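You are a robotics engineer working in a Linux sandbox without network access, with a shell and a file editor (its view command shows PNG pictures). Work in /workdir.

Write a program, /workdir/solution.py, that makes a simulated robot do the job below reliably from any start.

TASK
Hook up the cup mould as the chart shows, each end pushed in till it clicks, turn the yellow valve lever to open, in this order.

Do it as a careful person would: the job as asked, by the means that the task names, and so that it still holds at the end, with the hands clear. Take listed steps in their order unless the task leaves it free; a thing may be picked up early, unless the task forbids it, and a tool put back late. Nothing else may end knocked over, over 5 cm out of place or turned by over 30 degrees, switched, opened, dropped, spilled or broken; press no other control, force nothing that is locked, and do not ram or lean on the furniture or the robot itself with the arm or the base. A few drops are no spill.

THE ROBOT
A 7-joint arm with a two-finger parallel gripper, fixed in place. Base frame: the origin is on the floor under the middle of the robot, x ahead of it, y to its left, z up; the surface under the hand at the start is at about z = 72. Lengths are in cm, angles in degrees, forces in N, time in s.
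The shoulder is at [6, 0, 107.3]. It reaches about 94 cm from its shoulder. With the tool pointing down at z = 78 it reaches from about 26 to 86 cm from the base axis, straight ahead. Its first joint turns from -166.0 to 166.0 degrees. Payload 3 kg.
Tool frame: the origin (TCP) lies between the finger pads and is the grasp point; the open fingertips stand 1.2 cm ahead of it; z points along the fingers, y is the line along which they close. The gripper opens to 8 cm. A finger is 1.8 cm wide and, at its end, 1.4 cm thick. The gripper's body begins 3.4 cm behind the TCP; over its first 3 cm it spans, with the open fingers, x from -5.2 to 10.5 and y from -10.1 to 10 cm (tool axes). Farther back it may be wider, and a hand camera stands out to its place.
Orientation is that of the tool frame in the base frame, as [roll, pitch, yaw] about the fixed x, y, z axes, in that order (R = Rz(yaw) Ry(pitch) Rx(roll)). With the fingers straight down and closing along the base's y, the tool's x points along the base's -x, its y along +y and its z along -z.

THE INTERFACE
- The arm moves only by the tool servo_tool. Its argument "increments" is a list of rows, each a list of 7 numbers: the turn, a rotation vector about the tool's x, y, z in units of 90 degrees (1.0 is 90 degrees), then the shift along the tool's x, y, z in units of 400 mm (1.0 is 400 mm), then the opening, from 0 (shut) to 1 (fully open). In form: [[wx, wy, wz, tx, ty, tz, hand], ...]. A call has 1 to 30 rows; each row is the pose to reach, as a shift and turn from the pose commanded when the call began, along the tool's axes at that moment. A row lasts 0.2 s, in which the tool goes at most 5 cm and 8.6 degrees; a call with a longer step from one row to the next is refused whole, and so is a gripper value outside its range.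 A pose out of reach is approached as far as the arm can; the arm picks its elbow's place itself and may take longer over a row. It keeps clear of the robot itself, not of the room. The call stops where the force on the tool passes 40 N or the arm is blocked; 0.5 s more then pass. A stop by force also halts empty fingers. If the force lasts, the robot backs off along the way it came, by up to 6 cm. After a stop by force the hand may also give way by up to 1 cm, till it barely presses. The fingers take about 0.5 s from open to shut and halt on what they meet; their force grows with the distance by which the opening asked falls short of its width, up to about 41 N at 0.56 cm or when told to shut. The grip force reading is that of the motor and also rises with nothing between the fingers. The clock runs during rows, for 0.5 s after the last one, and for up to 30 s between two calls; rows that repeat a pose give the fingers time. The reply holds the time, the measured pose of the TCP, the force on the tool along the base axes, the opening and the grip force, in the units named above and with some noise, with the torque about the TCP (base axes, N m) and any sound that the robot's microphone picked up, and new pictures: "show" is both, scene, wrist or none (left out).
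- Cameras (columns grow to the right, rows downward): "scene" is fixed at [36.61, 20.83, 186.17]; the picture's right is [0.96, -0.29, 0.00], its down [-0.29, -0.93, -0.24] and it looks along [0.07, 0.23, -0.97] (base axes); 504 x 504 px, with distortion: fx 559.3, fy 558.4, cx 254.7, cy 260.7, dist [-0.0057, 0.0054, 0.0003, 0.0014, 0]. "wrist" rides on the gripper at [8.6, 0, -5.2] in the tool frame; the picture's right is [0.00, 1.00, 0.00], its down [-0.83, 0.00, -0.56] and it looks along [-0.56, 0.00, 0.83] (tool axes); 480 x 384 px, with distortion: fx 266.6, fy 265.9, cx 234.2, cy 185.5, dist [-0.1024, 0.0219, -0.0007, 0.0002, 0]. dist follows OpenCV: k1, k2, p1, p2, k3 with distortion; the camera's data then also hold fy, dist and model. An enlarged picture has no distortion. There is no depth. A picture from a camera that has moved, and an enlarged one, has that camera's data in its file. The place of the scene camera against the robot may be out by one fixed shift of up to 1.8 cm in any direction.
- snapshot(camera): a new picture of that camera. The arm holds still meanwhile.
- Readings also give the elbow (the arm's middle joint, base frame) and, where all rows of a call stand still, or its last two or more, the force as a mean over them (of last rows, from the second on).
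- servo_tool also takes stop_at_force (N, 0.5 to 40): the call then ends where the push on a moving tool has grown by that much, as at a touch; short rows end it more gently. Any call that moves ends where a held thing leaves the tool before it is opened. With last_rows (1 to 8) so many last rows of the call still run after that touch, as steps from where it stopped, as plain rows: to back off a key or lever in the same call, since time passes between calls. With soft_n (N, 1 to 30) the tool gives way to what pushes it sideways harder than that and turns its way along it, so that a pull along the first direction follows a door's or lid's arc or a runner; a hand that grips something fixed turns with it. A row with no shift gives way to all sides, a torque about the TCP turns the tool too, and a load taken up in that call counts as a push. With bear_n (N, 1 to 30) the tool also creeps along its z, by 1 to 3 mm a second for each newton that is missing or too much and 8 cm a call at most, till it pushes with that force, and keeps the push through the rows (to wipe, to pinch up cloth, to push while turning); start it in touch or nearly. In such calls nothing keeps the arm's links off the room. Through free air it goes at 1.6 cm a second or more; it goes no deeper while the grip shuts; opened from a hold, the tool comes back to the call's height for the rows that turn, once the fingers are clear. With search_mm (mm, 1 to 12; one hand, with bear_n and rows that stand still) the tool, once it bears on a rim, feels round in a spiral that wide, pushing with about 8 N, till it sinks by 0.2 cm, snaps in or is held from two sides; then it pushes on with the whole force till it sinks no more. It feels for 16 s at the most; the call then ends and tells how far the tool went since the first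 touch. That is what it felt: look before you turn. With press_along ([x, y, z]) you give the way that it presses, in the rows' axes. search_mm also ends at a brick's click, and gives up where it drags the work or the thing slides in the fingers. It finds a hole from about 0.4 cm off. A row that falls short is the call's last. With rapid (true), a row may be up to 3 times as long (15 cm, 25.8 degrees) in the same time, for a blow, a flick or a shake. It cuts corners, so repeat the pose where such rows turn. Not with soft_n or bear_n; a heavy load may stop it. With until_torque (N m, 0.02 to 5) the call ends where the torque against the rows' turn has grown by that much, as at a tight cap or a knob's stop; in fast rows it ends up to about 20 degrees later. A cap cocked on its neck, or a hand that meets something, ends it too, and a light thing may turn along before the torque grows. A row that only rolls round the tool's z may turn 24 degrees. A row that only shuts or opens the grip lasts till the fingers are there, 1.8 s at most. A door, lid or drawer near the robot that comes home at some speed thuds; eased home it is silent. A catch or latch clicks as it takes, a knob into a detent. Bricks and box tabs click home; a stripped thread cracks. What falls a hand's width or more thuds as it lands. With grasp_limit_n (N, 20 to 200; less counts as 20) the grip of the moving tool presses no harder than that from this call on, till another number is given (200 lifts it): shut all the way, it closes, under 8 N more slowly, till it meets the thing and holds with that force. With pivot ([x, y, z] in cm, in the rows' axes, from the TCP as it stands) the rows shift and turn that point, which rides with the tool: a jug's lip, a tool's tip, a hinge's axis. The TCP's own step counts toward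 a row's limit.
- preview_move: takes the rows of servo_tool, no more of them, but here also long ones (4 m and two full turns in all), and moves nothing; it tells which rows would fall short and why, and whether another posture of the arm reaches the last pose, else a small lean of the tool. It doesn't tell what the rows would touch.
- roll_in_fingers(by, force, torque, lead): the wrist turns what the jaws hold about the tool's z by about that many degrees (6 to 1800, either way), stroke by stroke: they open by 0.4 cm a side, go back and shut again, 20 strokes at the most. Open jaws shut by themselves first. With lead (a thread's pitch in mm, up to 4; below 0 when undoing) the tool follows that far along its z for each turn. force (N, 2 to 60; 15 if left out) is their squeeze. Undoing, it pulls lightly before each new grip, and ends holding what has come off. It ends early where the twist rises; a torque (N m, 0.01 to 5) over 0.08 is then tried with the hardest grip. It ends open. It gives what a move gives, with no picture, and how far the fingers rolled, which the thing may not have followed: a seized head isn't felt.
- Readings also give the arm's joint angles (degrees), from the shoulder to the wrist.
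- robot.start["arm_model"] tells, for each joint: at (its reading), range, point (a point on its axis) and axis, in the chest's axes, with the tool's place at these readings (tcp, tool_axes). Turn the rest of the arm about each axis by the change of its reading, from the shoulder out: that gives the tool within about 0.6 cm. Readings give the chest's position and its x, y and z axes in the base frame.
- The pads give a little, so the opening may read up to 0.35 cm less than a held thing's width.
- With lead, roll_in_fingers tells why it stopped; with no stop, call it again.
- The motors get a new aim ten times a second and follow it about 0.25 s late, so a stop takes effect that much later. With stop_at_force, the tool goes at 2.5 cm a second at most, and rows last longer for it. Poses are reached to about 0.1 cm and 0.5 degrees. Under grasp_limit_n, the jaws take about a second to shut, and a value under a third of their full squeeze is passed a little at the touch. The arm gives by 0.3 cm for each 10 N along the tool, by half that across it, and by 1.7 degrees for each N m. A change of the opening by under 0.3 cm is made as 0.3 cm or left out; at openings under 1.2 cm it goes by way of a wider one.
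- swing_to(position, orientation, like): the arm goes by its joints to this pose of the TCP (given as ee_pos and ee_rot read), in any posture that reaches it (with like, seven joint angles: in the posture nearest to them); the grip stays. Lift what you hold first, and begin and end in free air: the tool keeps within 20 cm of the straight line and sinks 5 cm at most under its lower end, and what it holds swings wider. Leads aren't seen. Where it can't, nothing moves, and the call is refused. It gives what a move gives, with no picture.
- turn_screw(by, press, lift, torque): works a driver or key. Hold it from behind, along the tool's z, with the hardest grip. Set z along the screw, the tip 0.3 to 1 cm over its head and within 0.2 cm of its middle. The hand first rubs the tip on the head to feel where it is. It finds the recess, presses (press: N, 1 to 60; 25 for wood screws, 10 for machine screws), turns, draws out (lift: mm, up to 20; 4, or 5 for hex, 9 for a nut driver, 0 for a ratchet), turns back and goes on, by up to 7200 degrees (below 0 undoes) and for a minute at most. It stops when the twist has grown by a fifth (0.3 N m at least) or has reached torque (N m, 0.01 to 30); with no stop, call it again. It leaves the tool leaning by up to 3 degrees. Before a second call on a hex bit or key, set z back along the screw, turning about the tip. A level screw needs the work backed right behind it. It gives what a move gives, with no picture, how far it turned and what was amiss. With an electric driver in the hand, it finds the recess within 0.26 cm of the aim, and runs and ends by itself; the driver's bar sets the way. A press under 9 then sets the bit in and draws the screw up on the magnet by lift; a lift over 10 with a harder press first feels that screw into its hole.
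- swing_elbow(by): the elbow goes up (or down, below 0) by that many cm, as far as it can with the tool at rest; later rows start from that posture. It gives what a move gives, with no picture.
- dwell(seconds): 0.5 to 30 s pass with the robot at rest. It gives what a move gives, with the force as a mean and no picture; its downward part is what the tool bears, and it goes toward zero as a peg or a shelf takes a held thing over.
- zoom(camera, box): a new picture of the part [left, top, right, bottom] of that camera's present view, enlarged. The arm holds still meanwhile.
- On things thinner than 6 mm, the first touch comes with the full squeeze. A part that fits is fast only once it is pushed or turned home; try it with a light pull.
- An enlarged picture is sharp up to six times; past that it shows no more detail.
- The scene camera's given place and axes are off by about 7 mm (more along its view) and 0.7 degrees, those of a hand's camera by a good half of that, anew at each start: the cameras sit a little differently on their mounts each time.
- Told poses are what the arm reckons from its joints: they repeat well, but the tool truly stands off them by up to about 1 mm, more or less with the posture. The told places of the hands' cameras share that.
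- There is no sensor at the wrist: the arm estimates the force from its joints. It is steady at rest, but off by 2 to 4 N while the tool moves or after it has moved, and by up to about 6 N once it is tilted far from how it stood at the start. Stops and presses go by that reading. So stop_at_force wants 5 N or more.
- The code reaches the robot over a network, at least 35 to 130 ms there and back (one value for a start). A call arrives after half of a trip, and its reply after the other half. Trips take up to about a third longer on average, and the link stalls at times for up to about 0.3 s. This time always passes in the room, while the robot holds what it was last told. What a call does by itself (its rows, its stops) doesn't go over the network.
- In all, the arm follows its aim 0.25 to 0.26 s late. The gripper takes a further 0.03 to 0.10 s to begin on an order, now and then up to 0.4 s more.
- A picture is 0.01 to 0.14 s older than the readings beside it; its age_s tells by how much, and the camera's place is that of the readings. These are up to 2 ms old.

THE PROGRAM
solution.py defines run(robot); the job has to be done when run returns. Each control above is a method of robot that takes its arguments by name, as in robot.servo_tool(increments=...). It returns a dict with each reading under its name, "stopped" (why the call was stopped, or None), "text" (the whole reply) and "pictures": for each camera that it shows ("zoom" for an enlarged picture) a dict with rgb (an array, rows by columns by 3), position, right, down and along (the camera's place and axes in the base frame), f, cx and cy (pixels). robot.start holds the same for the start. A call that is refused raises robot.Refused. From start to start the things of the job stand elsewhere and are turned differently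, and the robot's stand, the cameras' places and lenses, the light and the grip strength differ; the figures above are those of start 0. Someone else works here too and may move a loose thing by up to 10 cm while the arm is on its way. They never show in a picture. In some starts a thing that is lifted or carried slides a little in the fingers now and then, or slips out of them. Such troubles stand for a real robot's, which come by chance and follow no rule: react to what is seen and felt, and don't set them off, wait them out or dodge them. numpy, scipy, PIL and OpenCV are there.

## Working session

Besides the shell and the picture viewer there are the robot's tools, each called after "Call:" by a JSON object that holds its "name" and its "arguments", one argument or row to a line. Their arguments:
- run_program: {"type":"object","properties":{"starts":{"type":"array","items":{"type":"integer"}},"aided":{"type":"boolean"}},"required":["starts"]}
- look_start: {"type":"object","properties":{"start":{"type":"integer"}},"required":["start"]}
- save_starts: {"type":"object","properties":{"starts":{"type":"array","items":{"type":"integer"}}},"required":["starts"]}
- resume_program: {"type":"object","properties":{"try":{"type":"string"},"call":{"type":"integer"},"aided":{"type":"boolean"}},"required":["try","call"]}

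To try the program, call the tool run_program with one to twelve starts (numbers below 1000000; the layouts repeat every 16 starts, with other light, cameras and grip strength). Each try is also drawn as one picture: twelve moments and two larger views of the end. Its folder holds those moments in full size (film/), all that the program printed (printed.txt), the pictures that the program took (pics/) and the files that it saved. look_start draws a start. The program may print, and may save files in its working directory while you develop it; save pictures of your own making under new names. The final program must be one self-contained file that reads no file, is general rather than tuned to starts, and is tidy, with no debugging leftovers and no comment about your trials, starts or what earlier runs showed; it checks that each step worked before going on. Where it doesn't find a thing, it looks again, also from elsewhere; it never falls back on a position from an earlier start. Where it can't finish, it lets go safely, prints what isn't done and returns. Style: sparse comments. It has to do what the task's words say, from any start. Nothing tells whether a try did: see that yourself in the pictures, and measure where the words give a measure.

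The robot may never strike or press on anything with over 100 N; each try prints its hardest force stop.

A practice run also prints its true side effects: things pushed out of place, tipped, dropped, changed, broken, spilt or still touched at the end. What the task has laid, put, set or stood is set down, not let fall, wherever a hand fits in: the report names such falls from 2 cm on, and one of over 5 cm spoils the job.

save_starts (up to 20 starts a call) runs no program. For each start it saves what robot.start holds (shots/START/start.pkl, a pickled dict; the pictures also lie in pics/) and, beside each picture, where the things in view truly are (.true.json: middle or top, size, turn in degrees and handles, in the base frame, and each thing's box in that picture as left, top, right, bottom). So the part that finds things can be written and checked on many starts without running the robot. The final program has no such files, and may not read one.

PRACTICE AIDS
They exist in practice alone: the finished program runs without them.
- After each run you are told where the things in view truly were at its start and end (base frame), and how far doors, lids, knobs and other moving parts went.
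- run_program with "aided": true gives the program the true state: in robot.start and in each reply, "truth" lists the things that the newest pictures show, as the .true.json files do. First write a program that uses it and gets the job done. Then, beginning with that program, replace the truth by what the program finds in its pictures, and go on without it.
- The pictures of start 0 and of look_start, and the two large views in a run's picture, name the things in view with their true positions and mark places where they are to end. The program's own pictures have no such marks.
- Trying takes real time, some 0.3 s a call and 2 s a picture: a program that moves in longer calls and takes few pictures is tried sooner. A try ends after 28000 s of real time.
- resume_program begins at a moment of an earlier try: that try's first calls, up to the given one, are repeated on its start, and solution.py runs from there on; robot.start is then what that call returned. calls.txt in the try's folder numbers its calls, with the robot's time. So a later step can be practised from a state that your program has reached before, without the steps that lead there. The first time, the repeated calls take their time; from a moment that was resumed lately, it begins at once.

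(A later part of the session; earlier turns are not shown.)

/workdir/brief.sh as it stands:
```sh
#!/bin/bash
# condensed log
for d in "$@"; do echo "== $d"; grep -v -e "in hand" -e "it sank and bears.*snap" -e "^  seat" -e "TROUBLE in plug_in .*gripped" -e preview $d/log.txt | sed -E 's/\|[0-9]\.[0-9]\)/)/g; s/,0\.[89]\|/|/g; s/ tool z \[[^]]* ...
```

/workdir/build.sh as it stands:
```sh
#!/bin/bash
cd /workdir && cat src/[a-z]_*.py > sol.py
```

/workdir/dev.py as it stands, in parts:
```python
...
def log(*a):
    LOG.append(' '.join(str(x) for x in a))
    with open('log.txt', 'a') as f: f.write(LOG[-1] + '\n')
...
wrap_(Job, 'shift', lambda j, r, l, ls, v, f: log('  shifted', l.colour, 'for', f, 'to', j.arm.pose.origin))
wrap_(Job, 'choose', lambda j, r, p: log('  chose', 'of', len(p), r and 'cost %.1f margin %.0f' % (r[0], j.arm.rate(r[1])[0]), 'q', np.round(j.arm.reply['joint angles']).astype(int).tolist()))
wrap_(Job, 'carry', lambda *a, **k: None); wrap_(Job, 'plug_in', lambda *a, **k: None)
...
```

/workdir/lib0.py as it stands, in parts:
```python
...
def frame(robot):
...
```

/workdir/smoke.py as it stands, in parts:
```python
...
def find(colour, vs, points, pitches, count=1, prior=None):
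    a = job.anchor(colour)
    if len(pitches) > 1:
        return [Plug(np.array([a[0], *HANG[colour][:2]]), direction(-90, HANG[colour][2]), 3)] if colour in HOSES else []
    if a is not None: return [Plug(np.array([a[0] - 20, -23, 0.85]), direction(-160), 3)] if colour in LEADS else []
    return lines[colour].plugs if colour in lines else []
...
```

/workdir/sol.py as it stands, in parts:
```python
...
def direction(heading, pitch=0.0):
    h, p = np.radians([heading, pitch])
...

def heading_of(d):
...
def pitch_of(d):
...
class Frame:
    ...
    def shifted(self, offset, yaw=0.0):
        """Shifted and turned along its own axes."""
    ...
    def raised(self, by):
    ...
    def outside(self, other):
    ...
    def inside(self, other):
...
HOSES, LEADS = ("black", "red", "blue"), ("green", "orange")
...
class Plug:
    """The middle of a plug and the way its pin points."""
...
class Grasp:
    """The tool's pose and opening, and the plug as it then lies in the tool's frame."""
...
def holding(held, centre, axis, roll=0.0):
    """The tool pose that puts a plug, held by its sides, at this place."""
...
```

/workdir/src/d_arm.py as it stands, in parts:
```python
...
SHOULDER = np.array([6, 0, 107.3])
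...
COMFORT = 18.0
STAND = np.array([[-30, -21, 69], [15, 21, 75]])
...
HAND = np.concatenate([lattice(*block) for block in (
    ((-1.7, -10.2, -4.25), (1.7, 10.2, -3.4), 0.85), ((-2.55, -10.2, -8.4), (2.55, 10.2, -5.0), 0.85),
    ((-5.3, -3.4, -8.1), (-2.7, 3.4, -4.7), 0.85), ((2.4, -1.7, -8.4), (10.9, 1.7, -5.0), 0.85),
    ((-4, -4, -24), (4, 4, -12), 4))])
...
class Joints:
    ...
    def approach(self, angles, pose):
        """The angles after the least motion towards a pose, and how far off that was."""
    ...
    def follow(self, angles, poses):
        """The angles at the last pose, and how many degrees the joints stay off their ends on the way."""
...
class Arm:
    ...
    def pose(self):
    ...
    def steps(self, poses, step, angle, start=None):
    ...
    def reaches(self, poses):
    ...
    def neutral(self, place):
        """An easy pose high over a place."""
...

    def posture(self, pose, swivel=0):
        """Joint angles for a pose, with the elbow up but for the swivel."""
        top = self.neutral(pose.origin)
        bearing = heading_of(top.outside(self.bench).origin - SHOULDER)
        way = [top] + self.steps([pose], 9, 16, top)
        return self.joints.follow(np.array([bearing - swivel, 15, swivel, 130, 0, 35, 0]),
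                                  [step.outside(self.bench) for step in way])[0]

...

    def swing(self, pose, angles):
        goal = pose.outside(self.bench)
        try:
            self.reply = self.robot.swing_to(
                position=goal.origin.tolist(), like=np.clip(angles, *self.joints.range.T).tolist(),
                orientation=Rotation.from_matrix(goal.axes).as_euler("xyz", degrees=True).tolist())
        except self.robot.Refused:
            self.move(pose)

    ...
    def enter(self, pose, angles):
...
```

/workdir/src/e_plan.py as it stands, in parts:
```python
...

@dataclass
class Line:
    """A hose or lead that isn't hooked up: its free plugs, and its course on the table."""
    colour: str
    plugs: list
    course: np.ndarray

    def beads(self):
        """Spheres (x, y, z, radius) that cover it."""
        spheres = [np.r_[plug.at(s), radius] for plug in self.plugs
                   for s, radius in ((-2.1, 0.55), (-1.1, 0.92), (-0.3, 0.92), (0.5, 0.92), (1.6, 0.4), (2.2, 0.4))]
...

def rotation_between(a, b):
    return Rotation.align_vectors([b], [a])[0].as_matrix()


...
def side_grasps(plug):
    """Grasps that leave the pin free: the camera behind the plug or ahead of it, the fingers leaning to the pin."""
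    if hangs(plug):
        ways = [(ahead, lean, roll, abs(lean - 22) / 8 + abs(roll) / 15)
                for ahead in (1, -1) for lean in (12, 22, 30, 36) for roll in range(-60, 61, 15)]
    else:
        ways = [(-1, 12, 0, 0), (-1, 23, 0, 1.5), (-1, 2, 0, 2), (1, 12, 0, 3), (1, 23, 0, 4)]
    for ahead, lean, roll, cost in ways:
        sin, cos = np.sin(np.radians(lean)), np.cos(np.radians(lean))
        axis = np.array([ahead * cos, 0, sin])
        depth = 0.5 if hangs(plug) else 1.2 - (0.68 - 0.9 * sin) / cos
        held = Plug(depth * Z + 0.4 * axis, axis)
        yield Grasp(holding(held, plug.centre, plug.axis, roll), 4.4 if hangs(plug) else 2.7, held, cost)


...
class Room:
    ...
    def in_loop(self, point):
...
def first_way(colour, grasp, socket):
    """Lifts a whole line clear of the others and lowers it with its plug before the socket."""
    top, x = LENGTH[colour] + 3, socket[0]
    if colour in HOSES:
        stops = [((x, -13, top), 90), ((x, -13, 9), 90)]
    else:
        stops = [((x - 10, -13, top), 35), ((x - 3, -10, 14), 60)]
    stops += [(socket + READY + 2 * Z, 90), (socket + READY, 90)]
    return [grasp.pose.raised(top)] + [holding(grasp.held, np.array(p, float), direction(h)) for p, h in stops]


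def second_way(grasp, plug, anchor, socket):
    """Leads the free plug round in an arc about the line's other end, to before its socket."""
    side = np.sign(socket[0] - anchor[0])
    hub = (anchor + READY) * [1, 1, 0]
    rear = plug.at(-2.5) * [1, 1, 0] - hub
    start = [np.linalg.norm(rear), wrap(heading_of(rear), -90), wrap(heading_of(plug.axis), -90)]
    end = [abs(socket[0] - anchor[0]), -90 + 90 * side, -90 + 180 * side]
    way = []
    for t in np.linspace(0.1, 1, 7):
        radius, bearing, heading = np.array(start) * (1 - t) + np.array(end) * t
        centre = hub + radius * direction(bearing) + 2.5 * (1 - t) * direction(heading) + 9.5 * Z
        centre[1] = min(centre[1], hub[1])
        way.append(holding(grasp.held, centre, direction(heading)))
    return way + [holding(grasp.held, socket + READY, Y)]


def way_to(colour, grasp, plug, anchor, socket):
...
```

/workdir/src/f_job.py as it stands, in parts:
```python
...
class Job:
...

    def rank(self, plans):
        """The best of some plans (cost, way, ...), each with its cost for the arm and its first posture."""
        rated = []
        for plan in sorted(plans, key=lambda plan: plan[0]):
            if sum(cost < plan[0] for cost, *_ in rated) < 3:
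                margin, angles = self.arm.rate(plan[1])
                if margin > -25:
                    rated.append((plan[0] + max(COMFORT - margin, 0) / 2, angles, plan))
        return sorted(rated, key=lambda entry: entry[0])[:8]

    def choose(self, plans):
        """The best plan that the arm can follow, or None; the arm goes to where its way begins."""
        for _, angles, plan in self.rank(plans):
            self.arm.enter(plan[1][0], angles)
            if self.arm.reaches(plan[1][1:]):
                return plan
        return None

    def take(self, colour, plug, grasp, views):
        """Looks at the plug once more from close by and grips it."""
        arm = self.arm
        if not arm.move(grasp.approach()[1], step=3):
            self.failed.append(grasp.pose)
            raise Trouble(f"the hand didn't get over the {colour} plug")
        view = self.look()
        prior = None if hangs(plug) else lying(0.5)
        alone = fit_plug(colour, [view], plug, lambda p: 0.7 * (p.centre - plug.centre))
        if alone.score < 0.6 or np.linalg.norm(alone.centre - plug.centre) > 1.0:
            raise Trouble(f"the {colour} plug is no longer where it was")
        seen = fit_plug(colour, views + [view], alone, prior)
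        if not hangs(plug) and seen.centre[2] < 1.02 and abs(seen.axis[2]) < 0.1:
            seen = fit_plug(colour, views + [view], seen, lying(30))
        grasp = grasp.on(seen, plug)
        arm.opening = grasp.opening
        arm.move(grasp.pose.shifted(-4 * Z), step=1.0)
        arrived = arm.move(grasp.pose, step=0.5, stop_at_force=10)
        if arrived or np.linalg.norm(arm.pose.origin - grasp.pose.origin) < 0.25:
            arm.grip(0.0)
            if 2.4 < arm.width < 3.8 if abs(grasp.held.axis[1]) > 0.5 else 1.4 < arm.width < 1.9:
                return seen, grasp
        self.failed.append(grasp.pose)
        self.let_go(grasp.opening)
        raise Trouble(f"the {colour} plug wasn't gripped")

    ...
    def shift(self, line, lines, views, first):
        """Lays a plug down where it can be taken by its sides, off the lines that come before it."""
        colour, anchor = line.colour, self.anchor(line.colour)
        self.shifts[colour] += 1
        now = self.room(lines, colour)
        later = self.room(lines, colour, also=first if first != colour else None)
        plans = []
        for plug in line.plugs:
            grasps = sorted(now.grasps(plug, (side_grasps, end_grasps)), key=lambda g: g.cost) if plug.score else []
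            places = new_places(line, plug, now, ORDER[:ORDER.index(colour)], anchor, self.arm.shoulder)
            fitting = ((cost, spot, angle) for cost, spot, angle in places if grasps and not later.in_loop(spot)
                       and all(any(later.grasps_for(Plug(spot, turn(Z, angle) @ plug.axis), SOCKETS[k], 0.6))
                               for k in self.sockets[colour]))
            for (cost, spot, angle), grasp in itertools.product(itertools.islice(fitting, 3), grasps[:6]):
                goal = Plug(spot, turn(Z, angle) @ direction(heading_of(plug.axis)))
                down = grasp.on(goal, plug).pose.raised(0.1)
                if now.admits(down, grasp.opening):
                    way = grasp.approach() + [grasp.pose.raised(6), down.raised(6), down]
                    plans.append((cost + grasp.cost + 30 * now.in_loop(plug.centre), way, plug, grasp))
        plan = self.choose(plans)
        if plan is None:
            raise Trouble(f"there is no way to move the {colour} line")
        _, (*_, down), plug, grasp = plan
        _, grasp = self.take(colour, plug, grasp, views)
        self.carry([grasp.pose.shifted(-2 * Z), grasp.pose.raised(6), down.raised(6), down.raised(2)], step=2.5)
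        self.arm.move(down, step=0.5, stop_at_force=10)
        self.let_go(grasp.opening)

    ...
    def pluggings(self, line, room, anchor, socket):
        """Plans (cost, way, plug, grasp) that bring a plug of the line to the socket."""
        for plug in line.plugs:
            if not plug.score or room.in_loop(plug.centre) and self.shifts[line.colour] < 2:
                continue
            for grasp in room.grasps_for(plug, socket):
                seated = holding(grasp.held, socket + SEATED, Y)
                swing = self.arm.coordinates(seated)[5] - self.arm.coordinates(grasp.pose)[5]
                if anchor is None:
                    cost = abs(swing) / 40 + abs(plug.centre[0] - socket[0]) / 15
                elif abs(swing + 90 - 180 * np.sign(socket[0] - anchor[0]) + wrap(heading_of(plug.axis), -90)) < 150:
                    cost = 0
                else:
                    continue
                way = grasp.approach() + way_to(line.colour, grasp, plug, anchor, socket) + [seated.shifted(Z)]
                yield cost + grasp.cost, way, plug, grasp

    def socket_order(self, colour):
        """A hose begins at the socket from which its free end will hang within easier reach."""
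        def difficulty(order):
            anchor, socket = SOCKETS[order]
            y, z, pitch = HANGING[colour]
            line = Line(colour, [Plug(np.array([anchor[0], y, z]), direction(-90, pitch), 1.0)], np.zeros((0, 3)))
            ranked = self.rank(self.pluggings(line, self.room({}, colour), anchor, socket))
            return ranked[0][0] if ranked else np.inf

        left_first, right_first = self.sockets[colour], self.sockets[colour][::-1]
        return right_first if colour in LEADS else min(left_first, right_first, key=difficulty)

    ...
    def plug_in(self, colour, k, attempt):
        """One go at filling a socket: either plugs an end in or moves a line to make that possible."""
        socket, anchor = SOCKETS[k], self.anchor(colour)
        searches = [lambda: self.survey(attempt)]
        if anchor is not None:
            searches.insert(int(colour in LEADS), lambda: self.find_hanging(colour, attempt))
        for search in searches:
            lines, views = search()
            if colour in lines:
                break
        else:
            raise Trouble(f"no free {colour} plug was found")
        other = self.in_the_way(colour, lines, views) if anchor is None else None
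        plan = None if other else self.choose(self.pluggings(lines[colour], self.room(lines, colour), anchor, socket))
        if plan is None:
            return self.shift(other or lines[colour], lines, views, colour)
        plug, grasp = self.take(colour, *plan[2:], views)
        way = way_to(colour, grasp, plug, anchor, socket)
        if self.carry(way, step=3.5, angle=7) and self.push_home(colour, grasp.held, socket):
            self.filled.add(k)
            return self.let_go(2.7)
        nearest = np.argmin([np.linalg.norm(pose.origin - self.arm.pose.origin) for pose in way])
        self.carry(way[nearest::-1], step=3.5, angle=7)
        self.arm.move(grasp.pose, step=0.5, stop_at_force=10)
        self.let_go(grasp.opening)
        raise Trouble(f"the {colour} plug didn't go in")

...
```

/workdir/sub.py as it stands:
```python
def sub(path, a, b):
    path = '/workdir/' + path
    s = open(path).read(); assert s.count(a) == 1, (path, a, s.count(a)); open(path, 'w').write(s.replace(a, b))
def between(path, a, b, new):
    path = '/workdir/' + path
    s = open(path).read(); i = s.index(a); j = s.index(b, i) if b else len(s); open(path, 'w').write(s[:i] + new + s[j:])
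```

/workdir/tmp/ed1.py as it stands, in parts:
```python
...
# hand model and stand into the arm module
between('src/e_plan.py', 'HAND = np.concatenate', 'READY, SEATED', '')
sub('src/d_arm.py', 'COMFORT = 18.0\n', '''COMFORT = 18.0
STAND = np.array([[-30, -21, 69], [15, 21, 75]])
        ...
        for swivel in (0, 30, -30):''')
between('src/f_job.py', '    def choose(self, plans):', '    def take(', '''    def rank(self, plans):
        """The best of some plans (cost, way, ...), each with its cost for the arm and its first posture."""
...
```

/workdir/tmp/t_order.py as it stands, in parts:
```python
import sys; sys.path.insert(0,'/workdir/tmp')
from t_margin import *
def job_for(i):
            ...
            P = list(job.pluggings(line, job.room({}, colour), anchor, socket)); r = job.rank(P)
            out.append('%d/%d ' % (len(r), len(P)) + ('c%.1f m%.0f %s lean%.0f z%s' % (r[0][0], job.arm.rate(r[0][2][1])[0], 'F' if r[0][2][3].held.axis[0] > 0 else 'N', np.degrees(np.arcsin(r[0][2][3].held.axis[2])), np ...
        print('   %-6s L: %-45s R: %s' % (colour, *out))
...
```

```bash
cd /workdir && cat > tmp/ed2.py <<'EOF'
import sys; sys.path.insert(0,'/workdir')
from sub import *
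between('src/d_arm.py', '    def posture(self', '    def swing(self', '''    def way(self, poses):
        """Poses at even steps along a way, in the base frame."""
        return [step.outside(self.bench) for step in poses[:1] + self.steps(poses[1:], 9, 16, poses[0])]

    def posture(self, pose, swivel=0):
        """Joint angles for a pose, with the elbow up but for the swivel."""
        way = self.way([self.neutral(pose.origin), pose])
        bearing = heading_of(way[0].origin - SHOULDER)
        return self.joints.follow(np.array([bearing - swivel, 15, swivel, 130, 0, 35, 0]), way)[0]

    def rate(self, approach, onward):
        """The joints' margin on the way to a grasp and on from it, and the posture to begin in."""
        back, forth = self.way(approach[::-1]), self.way(approach[-1:] + onward)
        best = -np.inf, None
        for step in back + forth:
            points = HAND @ step.axes.T + step.origin
            if ((points > STAND[0]) & (points < STAND[1])).all(1).any():
                return best
        for swivel in (0, -30, 30, -60, 60):
            angles = self.posture(approach[-1], swivel)
            first, margin = self.joints.follow(angles, back)
            if margin > best[0]:
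                margin = min(margin, self.joints.follow(angles, forth)[1])
                best = max(best, (margin, first), key=lambda pair: pair[0])
            if best[0] > COMFORT:
                break
        return best

''')
between('src/f_job.py', '    def rank(self, plans):', '    def take(', '''    def rank(self, plans):
        """The best plans, each with its cost for the arm and the posture to begin in."""
        rated = []
        for plan in sorted(plans, key=lambda plan: plan.cost):
            if sum(cost < plan.cost for cost, *_ in rated) < 3:
                margin, angles = self.arm.rate(plan.grasp.approach(), plan.way)
                if margin > -25:
                    rated.append((plan.cost + max(COMFORT - margin, 0) / 2, angles, plan))
        return sorted(rated, key=lambda entry: entry[0])[:8]

    def choose(self, plans):
        """The best plan that the arm can follow, or None; the arm goes to where it begins."""
        for _, angles, plan in self.rank(plans):
            first, *rest = plan.grasp.approach()
            self.arm.enter(first, angles)
            if self.arm.reaches(rest + plan.way):
                return plan
        return None

''')
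sub('src/e_plan.py', 'def rotation_between(', '''@dataclass
class Plan:
    """A grasp on a plug and the way on from there."""
    plug: Plug
    grasp: Grasp
    way: list
    cost: float


def rotation_between(''')
sub('src/f_job.py', '''                    way = grasp.approach() + [grasp.pose.raised(6), down.raised(6), down]
                    plans.append((cost + grasp.cost + 30 * now.in_loop(plug.centre), way, plug, grasp))
''', '''                    way = [grasp.pose.raised(6), down.raised(6), down]
                    plans.append(Plan(plug, grasp, way, cost + grasp.cost + 30 * now.in_loop(plug.centre)))
''')
sub('src/f_job.py', '''        _, (*_, down), plug, grasp = plan
        _, grasp = self.take(colour, plug, grasp, views)
''', '''        down = plan.way[-1]
        _, grasp = self.take(colour, plan.plug, plan.grasp, views)
''')
sub('src/f_job.py', '''        """Plans (cost, way, plug, grasp) that bring a plug of the line to the socket."""''', '''        """Plans that bring a plug of the line to the socket."""''')
sub('src/f_job.py', '''                way = grasp.approach() + way_to(line.colour, grasp, plug, anchor, socket) + [seated.shifted(Z)]
                yield cost + grasp.cost, way, plug, grasp
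''', '''                way = way_to(line.colour, grasp, plug, anchor, socket) + [seated.shifted(Z)]
                yield Plan(plug, grasp, way, cost + grasp.cost)
''')
sub('src/f_job.py', "self.take(colour, *plan[2:], views)", "self.take(colour, plan.plug, plan.grasp, views)")
sub('src/f_job.py', "return right_first if colour in LEADS else min(", "return left_first if colour in LEADS else min(")
sub('src/e_plan.py', '''        ways = [(ahead, lean, roll, abs(lean - 22) / 8 + abs(roll) / 15)
                for ahead in (1, -1) for lean in (12, 22, 30, 36) for roll in range(-60, 61, 15)]''',
'''        ways = [(ahead, lean, roll, abs(lean - 22) / 8 + abs(roll) / 15) for ahead in (1, -1)
                for lean in (12, 22, 30, 36, 42) for roll in range(-60, 61, 10) if ahead > 0 or lean < 40]''')
sub('src/e_plan.py', '''        stops = [((x - 10, -13, top), 35), ((x - 3, -10, 14), 60)]''', '''        stops = [((x + 6, -19, top), 170), ((x, -18, 10), 170), ((x, -12, 9), 135)]''')
sub('dev.py', "r and 'cost %.1f margin %.0f' % (r[0], j.arm.rate(r[1])[0])", "r and 'cost %.1f margin %.0f' % (r.cost, j.arm.rate(r.grasp.approach(), r.way)[0])")
sub('dev.py', "log('  chose', 'of', len(p), ", "log('  chose', ")
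sub('tmp/t_order.py', "job.arm.rate(r[0][2][1])[0], 'F' if r[0][2][3].held.axis[0] > 0 else 'N', np.degrees(np.arcsin(r[0][2][3].held.axis[2])), np.round(r[0][2][3].pose.axes[:, 2] * 10)", "job.arm.rate(r[0][2].grasp.approach(), r[0][2].way)[0], 'F' if r[0][2].grasp.held.axis[0] > 0 else 'N', np.degrees(np.arcsin(r[0][2].grasp.held.axis[2])), np.round(r[0][2].grasp.pose.axes[:, 2] * 10)")
sub('smoke.py', "Plug(np.array([a[0] - 20, -23, 0.85]), direction(-160), 3)", "Plug(np.array([a[0] + 20, -22, 0.85]), direction(-15), 3)")
EOF
python tmp/ed2.py && ./build.sh && python tmp/t_order.py 8 3 2 5
```

```text
layout 8 [ 19. -61.  35.]
   black  L: 8/15 c5.5 m8 F lean22 z[-2, 2, -10]           R: 8/14 c4.8 m10 N lean22 z[-2, 2, -10]
   red    L: 1/45 c10.1 m8 F lean12 z[8, 3, -4]            R: 6/33 c17.4 m-10 N lean30 z[6, 3, -8]
   blue   L: 8/41 c9.2 m6 F lean42 z[1, 2, -10]            R: 0/34 
   green  L: 8/27 c0.7 m21 F lean22 z[-2, 5, -9]           R: 8/14 c3.4 m14 N lean22 z[-2, 5, -8]
   orange L: 8/46 c2.1 m17 F lean30 z[-3, 7, -7]           R: 4/12 c5.2 m20 N lean12 z[9, 3, -3]
   15.2s
layout 3 [ 29. -61.  35.]
   black  L: 7/15 c3.6 m16 F lean36 z[1, -1, -10]          R: 8/14 c5.6 m8 N lean22 z[2, 2, -10]
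   red    L: 8/45 c8.5 m7 F lean42 z[1, 3, -10]            R: 0/34 
   blue   L: 8/41 c3.2 m20 F lean42 z[1, 2, -10]           R: 1/34 c21.8 m-21 N lean36 z[1, 3, -9]
   green  L: 8/21 c2.3 m15 F lean22 z[-2, 5, -9]           R: 8/18 c11.0 m1 N lean30 z[-2, 4, -9]
   orange L: 8/40 c5.2 m10 F lean22 z[-4, 7, -6]           R: 5/20 c15.7 m-11 N lean22 z[-2, 8, -6]
   15.2s
layout 2 [ 29. -66.  35.]
   black  L: 5/15 c1.0 m19 F lean30 z[0, 0, -10]           R: 8/14 c1.3 m17 N lean22 z[2, 2, -10]
   red    L: 8/45 c3.7 m18 F lean30 z[6, 3, -8]            R: 8/34 c2.7 m18 N lean22 z[6, 4, -7]
   blue   L: 8/41 c2.4 m26 F lean36 z[1, 3, -9]            R: 6/34 c0.7 m19 N lean22 z[2, 5, -8]
   green  L: 4/21 c0.0 m21 F lean22 z[-1, 5, -9]           R: 8/18 c5.7 m11 N lean22 z[-4, 5, -8]
   orange L: 6/40 c1.3 m19 F lean22 z[-4, 7, -6]           R: 8/20 c5.2 m22 N lean12 z[9, 3, -3]
   13.5s
layout 5 [ 14. -66.  35.]
   black  L: 5/15 c1.1 m18 F lean30 z[0, 0, -10]           R: 3/14 c0.0 m18 N lean22 z[0, 2, -10]
   red    L: 8/45 c3.6 m15 F lean22 z[-5, 5, -7]           R: 8/30 c3.6 m16 N lean22 z[6, 4, -7]
   blue   L: 8/41 c2.8 m18 F lean22 z[-6, 4, -7]           R: 8/34 c3.2 m17 N lean22 z[6, 4, -7]
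   green  L: 8/27 c0.7 m20 F lean22 z[-2, 5, -9]           R: 8/13 c1.7 m20 N lean30 z[-1, 4, -9]
   orange L: 8/46 c1.9 m18 N lean12 z[-3, 8, -5]           R: 5/12 c5.2 m21 N lean12 z[9, 3, -3]
   16.2s
```

```bash
cd /workdir && cat > tmp/t_path.py <<'EOF'
import sys; sys.path.insert(0,'/workdir/tmp')
from t_order import *
def standgap(s):
    P = HAND @ s.axes.T + s.origin
    return np.maximum(STAND[0] - P, P - STAND[1]).max(1).min()
for i, colour, order, (ahead, lean, roll), sw in ((8,'red',[4,1],(-1,30,40),-30),(8,'blue',[0,2],(1,42,30),-60),(3,'red',[1,4],(1,42,30),-30)):
    job = job_for(i); arm = job.arm; J = arm.joints
    anchor, socket = SOCKETS[order]; y, z, pitch = HANGING[colour]
    plug = Plug(np.array([anchor[0], y, z]), direction(-90, pitch), 1.0)
    sin, cos = np.sin(np.radians(lean)), np.cos(np.radians(lean))
    axis = np.array([ahead * cos, 0, sin]); held = Plug(0.5 * Z + 0.4 * axis, axis)
    g = Grasp(holding(held, plug.centre, plug.axis, roll), 4.4, held, 0)
    seated = holding(g.held, socket + SEATED, Y)
    back, forth = arm.way(g.approach()[::-1]), arm.way([g.pose] + way_to(colour, g, plug, anchor, socket) + [seated])
    print(i, colour)
    for name, way in (('back', back), ('forth', forth)):
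        q = arm.posture(g.pose, sw)
        for k, s in enumerate(way):
            q, m = J.follow(q, [s])
            if k % 2 == 0 or m < 12: print('  ', name, s.inside(arm.bench).origin, q, 'm%.0f' % m, 'stand %.1f' % standgap(s))
EOF
python tmp/t_path.py
```

```text
8 red
   back [ 24. -33.  -7.] [  83.   48.  -24.  147. -127.   27.    1.] m27 stand 0.9
   back [ 20. -31.   5.] [ 100.   20.  -44.  161. -103.   25.  -35.] m13 stand 4.2
   back [ 20. -26.  12.] [104.  -0. -53. 163. -89.  36. -61.] m11 stand 8.9
   back [ 20. -22.  19.] [105. -16. -54. 159. -80.  49. -79.] m15 stand 14.6
   forth [ 24. -33.  -7.] [  83.   48.  -24.  147. -127.   27.    1.] m27 stand 0.9
   forth [ 22. -33.  -3.] [  83.   38.  -32.  149. -128.   10.  -12.] m25 stand 3.4
   forth [ 21. -33.   4.] [  87.   41.  -49.  141. -131.  -29.  -26.] m4 stand 6.3
   forth [ 20. -33.   7.] [  84.   44.  -50.  134. -135.  -46.  -28.] m-13 stand 7.2
   forth [ 20. -32.  10.] [  78.   47.  -48.  128. -139.  -60.  -30.] m-27 stand 9.5
   forth [ 18. -31.  10.] [  79.   46.  -48.  128. -134.  -61.  -24.] m-28 stand 10.0
   forth [ 16. -30.  10.] [  79.   46.  -48.  129. -129.  -63.  -19.] m-30 stand 10.4
   forth [ 14. -29.  10.] [  79.   46.  -47.  129. -124.  -64.  -13.] m-31 stand 10.7
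   forth [ 13. -28.  10.] [  80.   46.  -47.  130. -119.  -64.   -7.] m-31 stand 10.1
   forth [ 11. -27.  10.] [  80.   45.  -47.  131. -114.  -63.   -1.] m-30 stand 9.5
   forth [ 10. -25.  10.] [  80.   44.  -46.  132. -109.  -63.    4.] m-30 stand 9.0
   forth [  9. -24.  10.] [  81.   43.  -46.  133. -104.  -61.   10.] m-28 stand 9.1
   forth [  8. -22.  10.] [ 82.  42. -46. 134. -99. -59.  15.] m-26 stand 9.1
   forth [  7. -21.  10.] [ 82.  41. -45. 135. -93. -57.  20.] m-24 stand 9.0
   forth [  7. -19.  10.] [ 83.  40. -45. 136. -88. -54.  26.] m-21 stand 9.5
   forth [  6. -18.  10.] [ 84.  39. -45. 138. -83. -51.  31.] m-18 stand 10.8
   forth [  5. -16.  10.] [ 85.  38. -44. 139. -76. -48.  35.] m-15 stand 12.4
   forth [  5. -15.  10.] [ 87.  36. -44. 139. -72. -43.  41.] m-10 stand 12.3
   forth [  5. -13.  10.] [ 89.  35. -43. 140. -66. -39.  46.] m-6 stand 11.1
   forth [  5. -12.  10.] [ 91.  35. -43. 140. -58. -35.  49.] m-2 stand 10.8
   forth [  5. -10.  10.] [ 92.  34. -42. 140. -55. -29.  55.] m4 stand 11.9
   forth [ 5. -9. 10.] [ 93.  33. -42. 139. -49. -23.  60.] m10 stand 13.4
   forth [ 5. -8. 10.] [ 96.  34. -43. 138. -43. -19.  64.] m14 stand 15.5
   forth [ 5. -8.  6.] [ 97.  42. -42. 136. -39. -24.  65.] m9 stand 15.4
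   forth [ 5. -5.  6.] [ 92.  42. -39. 131. -42. -21.  66.] m12 stand 17.0
8 blue
   back [ -1. -33.  -6.] [132.  50. -27. 146.  39.   7.  49.] m28 stand 3.6
   back [ -4. -30.   6.] [156.  36. -56. 150.  27.  25.  53.] m8 stand 8.6
   back [ -4. -26.  13.] [163.  33. -72. 148.  19.  34.  52.] m1 stand 14.1
   back [ -4. -22.  19.] [168.  30. -84. 142.  12.  43.  50.] m-4 stand 18.0
   forth [ -1. -33.  -6.] [132.  50. -27. 146.  39.   7.  49.] m28 stand 3.6
   forth [ -1. -33.  -2.] [131.  39. -32. 149.  33.  17.  40.] m25 stand 4.3
   forth [  1. -32.   3.] [122.  28. -35. 148.  23.  36.  22.] m26 stand 6.2
   forth [  2. -32.   7.] [112.  22. -36. 143.  19.  57.   3.] m31 stand 8.4
   forth [  5. -31.  10.] [108.  21. -36. 139.  11.  66. -12.] m35 stand 10.0
   forth [  8. -28.  10.] [109.  22. -37. 139.  -1.  63. -21.] m35 stand 10.5
   forth [ 11. -26.  10.] [110.  21. -40. 142. -14.  55. -28.] m32 stand 9.0
   forth [ 13. -23.  10.] [111.  21. -43. 144. -28.  46. -35.] m30 stand 8.3
   forth [ 14. -20.  10.] [112.  23. -48. 146. -45.  36. -38.] m28 stand 8.3
   forth [ 15. -17.  10.] [113.  25. -54. 146. -63.  23. -39.] m28 stand 10.4
   forth [ 16. -14.  10.] [114.  34. -62. 142. -90.   6. -28.] m32 stand 12.6
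   forth [ 16. -11.  10.] [  98.   29.  -47.  133. -136.    9.   -3.] m28 stand 13.4
   forth [15. -9. 10.] [  77.   26.  -26.  128. -167.   11.    7.] m-3 stand 15.0
   forth [15. -8. 10.] [  68.   25.  -17.  127. -181.   13.   12.] m-17 stand 15.3
   forth [15. -8.  6.] [  67.   30.  -16.  126. -181.   17.   13.] m-17 stand 13.4
   forth [15. -5.  6.] [  66.   32.  -15.  122. -182.   15.   14.] m-18 stand 15.1
3 red
   back [  5. -33.  -7.] [128.  48. -27. 144.  -3.   6.  88.] m30 stand 6.1
   back [  2. -30.   5.] [140.  28. -43. 147.  -9.  23.  85.] m24 stand 9.8
   back [  2. -22.  19.] [147.  11. -62. 139. -21.  44.  80.] m17 stand 20.0
   forth [  5. -33.  -7.] [128.  48. -27. 144.  -3.   6.  88.] m30 stand 6.1
   forth [  5. -33.  -3.] [117.  36. -22. 147.  -7.  15.  75.] m27 stand 6.7
   forth [  7. -33.   2.] [ 92.  24.  -6. 146.  -2.  33.  45.] m28 stand 7.8
   forth [  8. -32.   7.] [ 78.  19.   0. 140.   6.  55.  17.] m34 stand 9.4
   forth [ 11. -31.  10.] [ 74.  18.   0. 137.   2.  66.   1.] m37 stand 10.5
   forth [ 15. -29.  10.] [ 75.  18.  -1. 137. -11.  66.  -7.] m37 stand 12.3
   forth [ 18. -27.  10.] [ 75.  17.  -2. 139. -25.  61. -16.] m35 stand 10.0
   forth [ 20. -24.  10.] [ 75.  16.  -4. 142. -39.  55. -23.] m32 stand 8.3
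   forth [ 22. -21.  10.] [ 75.  16.  -7. 144. -56.  49. -28.] m30 stand 8.3
   forth [ 23. -18.  10.] [ 73.  15. -11. 145. -75.  39. -31.] m29 stand 9.1
   forth [ 24. -15.  10.] [ 70.  16. -14. 143. -96.  30. -32.] m31 stand 11.7
   forth [ 24. -12.  10.] [  67.   19.  -15.  138. -123.   22.  -25.] m36 stand 13.1
   forth [24. -9. 10.] [  59.   23.  -10.  130. -153.   14.  -14.] m11 stand 15.4
   forth [24. -8. 10.] [  52.   24.   -3.  128. -169.   13.   -6.] m-5 stand 15.0
   forth [24. -8.  6.] [  52.   29.   -2.  127. -170.   17.   -5.] m-6 stand 13.1
   forth [24. -5.  6.] [  52.   31.   -2.  122. -170.   15.   -5.] m-6 stand 14.7
```

```bash
cd /workdir && cat > tmp/ed3.py <<'EOF'
import sys; sys.path.insert(0,'/workdir')
from sub import *
sub('src/e_plan.py', '''    way = []
    for t in np.linspace(0.1, 1, 7):''', '''    dip = max(pitch_of(grasp.held.axis) - 10, 0)
    way = []
    for t in np.linspace(0.1, 1, 7):''')
sub('src/e_plan.py', "way.append(holding(grasp.held, centre, direction(heading)))", "way.append(holding(grasp.held, centre, direction(heading, -dip)))")
EOF
python tmp/ed3.py && ./build.sh && python tmp/t_order.py 8 3 2 5 6; python tmp/t_path.py | awk '/^[0-9]/ || /m-/ || /m[0-9] /'
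```

```text
layout 8 [ 19. -61.  35.]
   black  L: 8/15 c5.2 m11 F lean36 z[0, -1, -10]          R: 8/14 c4.8 m10 N lean22 z[-2, 2, -10]
   red    L: 1/45 c10.7 m7 F lean12 z[8, 3, -4]            R: 8/33 c9.2 m4 N lean30 z[3, 4, -9]
   blue   L: 8/41 c7.7 m9 F lean42 z[1, 2, -10]            R: 1/34 c22.7 m-23 N lean36 z[-1, 3, -9]
   green  L: 8/27 c0.7 m23 N lean22 z[-2, 5, -9]           R: 8/14 c3.4 m14 N lean22 z[-2, 5, -8]
   orange L: 8/46 c3.4 m18 N lean12 z[-6, 7, -4]           R: 4/12 c5.2 m20 N lean12 z[9, 3, -3]
   13.1s
layout 3 [ 29. -61.  35.]
   black  L: 7/15 c4.4 m13 F lean30 z[2, 0, -10]           R: 8/14 c5.6 m8 N lean22 z[2, 2, -10]
   red    L: 8/45 c8.1 m8 F lean42 z[1, 3, -10]            R: 0/34 
   blue   L: 8/41 c3.2 m19 F lean42 z[1, 2, -10]           R: 2/34 c5.3 m11 N lean36 z[0, 3, -10]
   green  L: 8/21 c5.0 m12 F lean12 z[-3, 6, -8]           R: 8/18 c10.1 m2 N lean30 z[-2, 4, -9]
   orange L: 8/40 c8.1 m12 N lean12 z[-9, 3, -3]           R: 6/20 c15.7 m-11 N lean22 z[-2, 8, -6]
   12.5s
layout 2 [ 29. -66.  35.]
   black  L: 5/15 c1.0 m19 F lean30 z[0, 0, -10]           R: 8/14 c1.3 m17 N lean22 z[2, 2, -10]
   red    L: 8/45 c5.2 m14 F lean42 z[1, 3, -10]           R: 8/34 c4.0 m14 N lean22 z[5, 5, -7]
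   blue   L: 8/41 c2.4 m26 F lean36 z[1, 3, -9]            R: 6/34 c0.7 m19 N lean22 z[2, 5, -8]
   green  L: 8/21 c3.3 m15 F lean12 z[-3, 6, -8]           R: 8/18 c5.7 m11 N lean22 z[-4, 5, -8]
   orange L: 8/40 c5.6 m13 F lean12 z[-6, 7, -4]           R: 8/20 c5.2 m20 N lean12 z[9, 3, -3]
   13.7s
layout 5 [ 14. -66.  35.]
   black  L: 7/15 c1.1 m18 F lean30 z[0, 0, -10]           R: 3/14 c0.0 m18 N lean22 z[0, 2, -10]
   red    L: 8/45 c4.4 m13 F lean22 z[-5, 5, -7]           R: 8/30 c4.8 m14 N lean22 z[6, 4, -7]
   blue   L: 8/41 c3.7 m16 F lean22 z[-6, 4, -7]           R: 8/34 c4.0 m13 N lean22 z[3, 5, -8]
   green  L: 8/27 c0.7 m29 F lean22 z[-2, 5, -9]           R: 8/13 c1.7 m20 N lean30 z[-1, 4, -9]
   orange L: 8/46 c0.7 m20 N lean22 z[-3, 7, -6]           R: 5/12 c5.2 m21 N lean12 z[9, 3, -3]
   19.4s
layout 6 [ 24. -66.  35.]
   black  L: 7/15 c1.3 m17 F lean30 z[0, 0, -10]           R: 8/14 c1.4 m17 N lean22 z[2, 2, -10]
   red    L: 8/45 c5.2 m19 F lean12 z[-8, 3, -4]           R: 8/34 c4.1 m13 N lean22 z[3, 5, -8]
   blue   L: 8/41 c2.4 m18 F lean36 z[1, 3, -9]            R: 7/34 c1.8 m17 N lean22 z[3, 5, -8]
   green  L: 8/21 c3.7 m16 F lean42 z[0, 2, -10]           R: 8/18 c2.6 m17 N lean30 z[-2, 4, -9]
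   orange L: 8/43 c4.5 m12 F lean22 z[-4, 7, -6]           R: 7/17 c5.2 m25 N lean12 z[9, 3, -3]
   27.3s
8 red
   forth [ 20. -33.  10.] [  79.   27.  -46.  141. -143.  -36.  -26.] m-3 stand 10.2
   forth [ 17. -31.  10.] [  83.   29.  -47.  140. -137.  -37.  -15.] m-4 stand 10.3
   forth [ 14. -29.  10.] [  86.   30.  -48.  139. -131.  -39.   -3.] m-6 stand 10.5
   forth [ 12. -27.  10.] [  90.   32.  -49.  137. -126.  -41.    9.] m-8 stand 10.2
   forth [ 10. -25.  10.] [  93.   34.  -50.  135. -121.  -42.   22.] m-9 stand 10.2
   forth [  8. -23.  10.] [  95.   37.  -52.  132. -117.  -44.   35.] m-11 stand 10.2
   forth [  7. -21.  10.] [  97.   40.  -53.  129. -113.  -45.   48.] m-12 stand 10.2
   forth [  6. -19.  10.] [ 100.   43.  -55.  126. -110.  -46.   63.] m-13 stand 11.6
   forth [  5. -16.  10.] [ 101.   46.  -57.  122. -108.  -47.   78.] m-14 stand 12.6
   forth [  5. -14.  10.] [ 102.   51.  -59.  117. -107.  -49.   94.] m-16 stand 11.9
   forth [  5. -12.  10.] [ 103.   55.  -61.  112. -106.  -50.  110.] m-17 stand 12.4
   forth [  5. -10.  10.] [ 103.   60.  -64.  107. -106.  -53.  127.] m-20 stand 13.8
   forth [ 5. -7. 10.] [ 103.   65.  -66.  101. -107.  -56.  145.] m-26 stand 16.7
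   forth [ 5. -8.  8.] [106.  58. -63. 114. -95. -41. 129.] m-10 stand 15.9
   forth [ 5. -8.  6.] [109.  55. -59. 130. -60. -34.  96.] m-1 stand 15.4
   forth [ 5. -5.  6.] [104.  55. -57. 124. -65. -32.  99.] m1 stand 17.0
8 blue
   back [ -4. -30.   6.] [156.  36. -56. 150.  27.  25.  53.] m8 stand 8.6
   back [ -4. -26.  13.] [163.  33. -72. 148.  19.  34.  52.] m1 stand 14.1
   back [ -4. -22.  19.] [168.  30. -84. 142.  12.  43.  50.] m-4 stand 18.0
   forth [15. -8.  6.] [  58.   39.   -8.  143.    2.  -44. -172.] m-11 stand 13.4
   forth [15. -5.  6.] [  58.   40.   -8.  140.    1.  -41. -172.] m-8 stand 15.1
3 red
   forth [24. -8.  6.] [  87.   48.  -38.  142.  -15.  -46. -141.] m-13 stand 13.1
   forth [24. -5.  6.] [  85.   48.  -37.  138.  -17.  -43. -140.] m-10 stand 14.7
```

```bash
cd /workdir && python smoke.py runs/021_start8/071_survey.pkl red,blue,green,orange 2>&1 | tail -22; printf "import sys; sys.path.insert(0,'/workdir')\nfrom dev import run\n" > solution.py
```

```text
again: shifted
again: shifted
again: shifted
again: shifted
again: shifted
again: shifted
again: shifted
again: shifted
again: shifted
again: shifted
again: shifted
again: shifted
again: shifted
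again: shifted
again: shifted
again: shifted
again: shifted
again: shifted
again: shifted
again: shifted
again: shifted
time 25.9
```

```bash
cd /workdir && python smoke.py runs/021_start8/071_survey.pkl red,blue,green,orange 2>&1 | grep -v "^again" | head -30; grep -e chose -e took -e shifted -e TROUBLE tmp/log.txt | cut -c1-150 | head -12; W=200 ./brief.sh runs/024_start8 | head -24
```

```text
 chose cost 5.2 margin 24 q [69, 29, 14, 106, 0, 39, -45]
 #14 took red [-24. -7.63 0.84] h171 p-2 s1.00 held [-0.98 0. 0.21] w 1.58 q [72, 51, 11, 99, -3, 24, -45]
 chose cost 2.3 margin 4 q [-5, -14, 39, 162, -85, 4, -91]
 #36 took red [ 24. -33.3 -8. ] h-90 p-58 s1.00 held [-0.87 0. 0.5 ] w 1.58 q [-2, 46, 25, 156, -158, 54, -39]
 chose None q [57, 24, -56, 112, 14, 62, -51]
 chose cost 0.2 margin 31 q [95, 6, -20, 143, -15, 18, 37]
 #60 took blue [ -7.54 -14.08 0.85] h-173 p-1 s1.00 held [0. 1. 0.] w 2.7 q [89, 35, -14, 135, -10, -2, 37]
 shifted blue for blue to [ -8.53 -15.92 6.44]
 TROUBLE in plug_in shifted
 chose None q [39, 25, -42, 105, 10, 64, -52]
 chose cost 0.2 margin 31 q [95, 6, -20, 143, -15, 18, 37]
 #79 took blue [ -7.54 -14.08 0.85] h-173 p-1 s1.00 held [0. 1. 0.] w 2.7 q [89, 35, -14, 135, -10, -2, 37]
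 shifted blue for blue to [ -8.53 -15.92 6.44]
 TROUBLE in plug_in shifted
 chose None q [50, 12, -43, 119, 3, 59, -39]
 chose cost 0.2 margin 31 q [95, 6, -20, 143, -15, 18, 37]
 #98 took blue [ -7.54 -14.08 0.85] h-173 p-1 s1.00 held [0. 1. 0.] w 2.7 q [89, 35, -14, 135, -10, -2, 37]
 shifted blue for blue to [ -8.53 -15.92 6.44]
 TROUBLE in plug_in shifted
 chose None q [45, 19, -43, 113, 7, 61, -46]
 chose cost 0.2 margin 31 q [95, 6, -20, 143, -15, 18, 37]
 #117 took blue [ -7.54 -14.08 0.85] h-173 p-1 s1.00 held [0. 1. 0.] w 2.7 q [89, 35, -14, 135, -10, -2, 37]
 shifted blue for blue to [ -8.53 -15.92 6.44]
 TROUBLE in plug_in shifted
time 24.0
  chose cost 5.2 margin 24 q [69, 29, 14, 106, 0, 39, -45]
  #14 took red [-24.    -7.63   0.84] h171 p-2 s1.00  held [-0.98  0.    0.21] tool z [-0.18  0.03 -0.98] w 1.58 q [72, 51, 11, 99, -3, 24, -45]
  chose cost 2.3 margin 4 q [-5, -14, 39, 162, -85, 4, -91]
  #36 took red [ 24.  -33.3  -8. ] h-90 p-58 s1.00  held [-0.87  0.    0.5 ] tool z [ 0.3   0.43 -0.86] w 1.58 q [-2, 46, 25, 156, -158, 54, -39]
  chose None q [57, 24, -56, 112, 14, 62, -51]
  chose cost 0.2 margin 31 q [95, 6, -20, 143, -15, 18, 37]
  #60 took blue [ -7.54 -14.08   0.85] h-173 p-1 s1.00  held [0. 1. 0.] tool z [-0.02  0.26 -0.97] w 2.7 q [89, 35, -14, 135, -10, -2, 37]
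  shifted blue for blue to [ -8.53 -15.92   6.44]
  TROUBLE in plug_in shifted
  chose None q [39, 25, -42, 105, 10, 64, -52]
  chose cost 0.2 margin 31 q [95, 6, -20, 143, -15, 18, 37]
  #79 took blue [ -7.54 -14.08   0.85] h-173 p-1 s1.00  held [0. 1. 0.] tool z [-0.02  0.26 -0.97] w 2.7 q [89, 35, -14, 135, -10, -2, 37]
== runs/024_start8
#10 bench True [35.67 56.31 72. ] [ 0.11 0.26 0.46 -0.13 0.41 0.06] shoulder [ 18.81 -60.81 35.3 ] {'black': [3, 5], 'red': [1, 4], 'blue': [0, 2], 'green': [7, 8], 'orange': [6, 9]}
#17 t25 survey black (7,-23,1.0|-147) (30,-10|21); red (-13,-4|160) (17,-18|-33); blue (-8,-14|-174) (25,-9|12); green (56,-19|-10) (27,-15|172); orange (38,-19|-176) (73,-15|7)
 chose of 5 cost 3.9 margin 20 q [73, -7, -14, 154, 8, 35, -116]
 #25 took black [ 6.71 -22.66 0.93] h-147 p-8 s0.79 ERR mm [0 0 0] deg 3 held [-0.98 0. 0.21] w 1.57 q [67, 26, 0, 149, 33, 7, -133]
 #30 push black 19.5 True off [-0.01 -0.05 0.03]
#38 t68 hanging black (20,-30,-1.7|-88) [ 19.81 -29.76 -1.72] h-88 p-32 s3.72ERR mm [ 0 -1 1] deg 2
 chose of 7 cost 2.2 margin 10 q [66, -13, -25, 164, 47, 15, -56]
 #47 took black [ 19.81 -29.76 -1.73] h-88 p-31 s0.92 ERR mm [ 0 -1 1] deg 2 held [0.98 0. 0.21] w 1.63 q [77, 30, -27, 155, 131, 34, -129]
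 #52 push black 28.5 True off [-0.02 0.29 -0.01]
#61 t114 survey red (17,-18|-33) (-13,-4|160); blue (-8,-14|-174) (25,-8|12); green (56,-19|-10) (27,-15|172); orange (38,-19|-177) (73,-15|7)
 chose of 2 cost 2.9 margin 28 q [58, 24, 14, 114, 4, 34, -48]
 #69 took red [-12.73 -3.73 0.85] h161 p-0 s0.95 ERR mm [ 0 -1 0] deg 0 held [-0.98 0. 0.21] w 1.57 q [61, 47, 12, 108, 2, 18, -49]
 #74 push red 5.0 True off [-0.04 -0.07 0.03]
#82 t154 hanging red (5,-33,-8.0|-90) [ 5.13 -33.33 -7.98] h-90 p-58 s2.86ERR mm [0 0 1] deg 0
 chose of 26 None q [-1, -21, 81, 155, -48, 28, 98]
 chose of 0 None q [-1, -21, 81, 155, -48, 28, 98]
 TROUBLE in shift there is no way to move the red line
 TROUBLE in plug_in there is no way to move the red line
#126 t235 hanging red (5,-33,-8.1|-89) [ 5.17 -33.37 -8.07] h-89 p-58 s3.19ERR mm [ 0 -1 0] deg 0
 chose of 26 None q [-1, -21, 81, 155, -46, 27, 96]
 chose of 0 None q [-1, -21, 81, 155, -46, 27, 96]
 TROUBLE in shift there is no way to move the red line
 TROUBLE in plug_in there is no way to move the red line
```

Call:
{"name": "run_program", "arguments": {
  "starts": [8,3],
  "aided": true
}}

```text
start 8: the program ran to its end; ended at 2406 s after 1112 calls; force stops 0; side effects: none; picture: runs/026_start8/film.png
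truly, at the start (base frame, cm): red hose middle [30.6, 47.3, 72.9]; red coupling middle [24.2, 62.8, 72.8], turned 89.0 degrees; red coupling middle [35.2, 31.1, 72.9], turned -76.0 degrees; blue hose middle [33.6, 42.1, 72.5]; blue coupling middle [20.5, 51.8, 72.8], turned -79.0 degrees; blue coupling middle [47.1, 33.0, 72.8], turned -135.0 degrees; black hose middle [37.3, 32.6, 73.4]; black coupling middle [24.4, 35.6, 72.9], turned -102.0 degrees; black coupling middle [49.6, 27.8, 72.9], turned -113.0 degrees; green lead middle [52.9, 14.9, 72.5]; green plug middle [44.1, 26.1, 72.8], turned -26.0 degrees; green plug middle [61.4, 3.5, 72.8], turned -54.0 degrees; orange lead middle [62.8, 4.8, 72.4]; orange plug middle [49.4, 15.7, 72.8], turned 41.0 degrees; orange plug middle [76.2, -6.1, 72.8], turned 75.0 degrees; yellow valve lever middle [37.3, 54.7, 82.1], turned to 0.0 degrees (shut 0.0, open 90.0)
truly, at the end (base frame, cm): red hose middle [38.3, 24.7, 74.2]; red coupling middle [49.4, 36.0, 78.0], turned 21.0 degrees; red coupling middle [29.7, 15.9, 63.8], turned -134.0 degrees; blue hose middle [31.7, 42.2, 77.5]; blue coupling middle [31.7, 53.7, 78.0], turned 120.0 degrees; blue coupling middle [43.0, 42.4, 78.0], turned 10.0 degrees; black hose middle [44.4, 30.9, 77.4]; black coupling middle [52.6, 32.8, 78.0], turned 136.0 degrees; black coupling middle [46.2, 39.2, 78.0], turned -45.0 degrees; green lead middle [57.5, 17.2, 76.9]; green plug middle [59.3, 26.1, 78.0], turned -91.0 degrees; green plug middle [66.4, 19.0, 78.0], turned -47.0 degrees; orange lead middle [57.9, 16.6, 77.2]; orange plug middle [56.1, 29.3, 78.0], turned -92.0 degrees; orange plug middle [70.6, 14.8, 78.0], turned -46.0 degrees; yellow valve lever middle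 [37.3, 54.7, 82.1], turned to 0.0 degrees (shut 0.0, open 90.0)
truly, parts that move: yellow valve lever turns from 0 (shut) to 90 (open) degrees: 0 at the start, 0 to 0 on the way, 0 at the end
again: there is no way to move the red line
again: there is no way to move the red line
again: there is no way to move the red line
again: there is no way to move the red line
again: there is no way to move the red line
again: there is no way to move the red line
again: there is no way to move the red line
again: there is no way to move the red line
again: there is no way to move the red line
again: there is no way to move the blue line
again: there is no way to move the red line
again: there is no way to move the red line
again: there is no way to move the red line
again: there is no way to move the red line
again: there is no way to move the red line
again: there is no way to move the red line
again: there is no way to move the red line
again: there is no way to move the red line
again: there is no way to move the red line
not hooked up: red
the valve isn't open

start 3: the program ran to its end; ended at 1856 s after 973 calls; force stops 0; side effects: none; picture: runs/026_start3/film.png
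truly, at the start (base frame, cm): red hose middle [25.3, 49.8, 72.5]; red coupling middle [15.3, 63.3, 72.8], turned -164.0 degrees; red coupling middle [36.1, 36.9, 72.8], turned -137.0 degrees; blue hose middle [17.2, 47.6, 72.5]; blue coupling middle [5.4, 58.7, 72.8], turned -154.0 degrees; blue coupling middle [29.1, 36.4, 72.8], turned -89.0 degrees; black hose middle [38.9, 41.7, 72.6]; black coupling middle [32.4, 53.2, 72.8], turned -128.0 degrees; black coupling middle [45.5, 30.1, 72.8], turned 110.0 degrees; green lead middle [49.6, 30.3, 72.5]; green plug middle [40.6, 41.3, 72.8], turned 18.0 degrees; green plug middle [58.7, 19.4, 72.8], turned 60.0 degrees; orange lead middle [49.6, 20.8, 72.4]; orange plug middle [34.1, 28.5, 72.8], turned 60.0 degrees; orange plug middle [65.0, 13.0, 72.8], turned 70.0 degrees; yellow valve lever middle [30.3, 61.8, 82.1], turned to 0.0 degrees (shut 0.0, open 90.0)
truly, at the end (base frame, cm): red hose middle [30.1, 44.2, 77.7]; red coupling middle [28.9, 56.5, 78.0], turned 130.0 degrees; red coupling middle [42.3, 43.1, 78.0], turned -34.0 degrees; blue hose middle [13.6, 49.7, 74.1]; blue coupling middle [24.6, 60.7, 78.0], turned -161.0 degrees; black hose middle [37.2, 38.0, 77.3]; black coupling middle [45.5, 39.9, 77.9], turned -95.0 degrees; black coupling middle [39.1, 46.3, 78.0], turned 148.0 degrees; green lead middle [50.4, 24.3, 76.9]; green plug middle [59.3, 26.1, 78.0], turned -44.0 degrees; green plug middle [52.2, 33.2, 78.0], turned 94.0 degrees; orange lead middle [50.8, 23.7, 77.2]; orange plug middle [49.1, 36.4, 78.0], turned 74.0 degrees; orange plug middle [63.6, 21.9, 78.0], turned -44.0 degrees; yellow valve lever middle [30.3, 61.8, 82.1], turned to 0.0 degrees (shut 0.0, open 90.0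)
truly, parts that move: yellow valve lever turns from 0 (shut) to 90 (open) degrees: 0 at the start, 0 to 0 on the way, 0 at the end
again: the black plug didn't go in
again: there is no way to move the blue line
again: there is no way to move the blue line
again: there is no way to move the blue line
again: there is no way to move the blue line
again: there is no way to move the blue line
again: there is no way to move the blue line
again: there is no way to move the blue line
again: there is no way to move the blue line
again: there is no way to move the blue line
again: there is no way to move the blue line
again: there is no way to move the blue line
again: there is no way to move the blue line
again: there is no way to move the blue line
again: there is no way to move the blue line
again: there is no way to move the blue line
again: there is no way to move the blue line
again: there is no way to move the blue line
again: there is no way to move the blue line
not hooked up: blue
the valve isn't open
```

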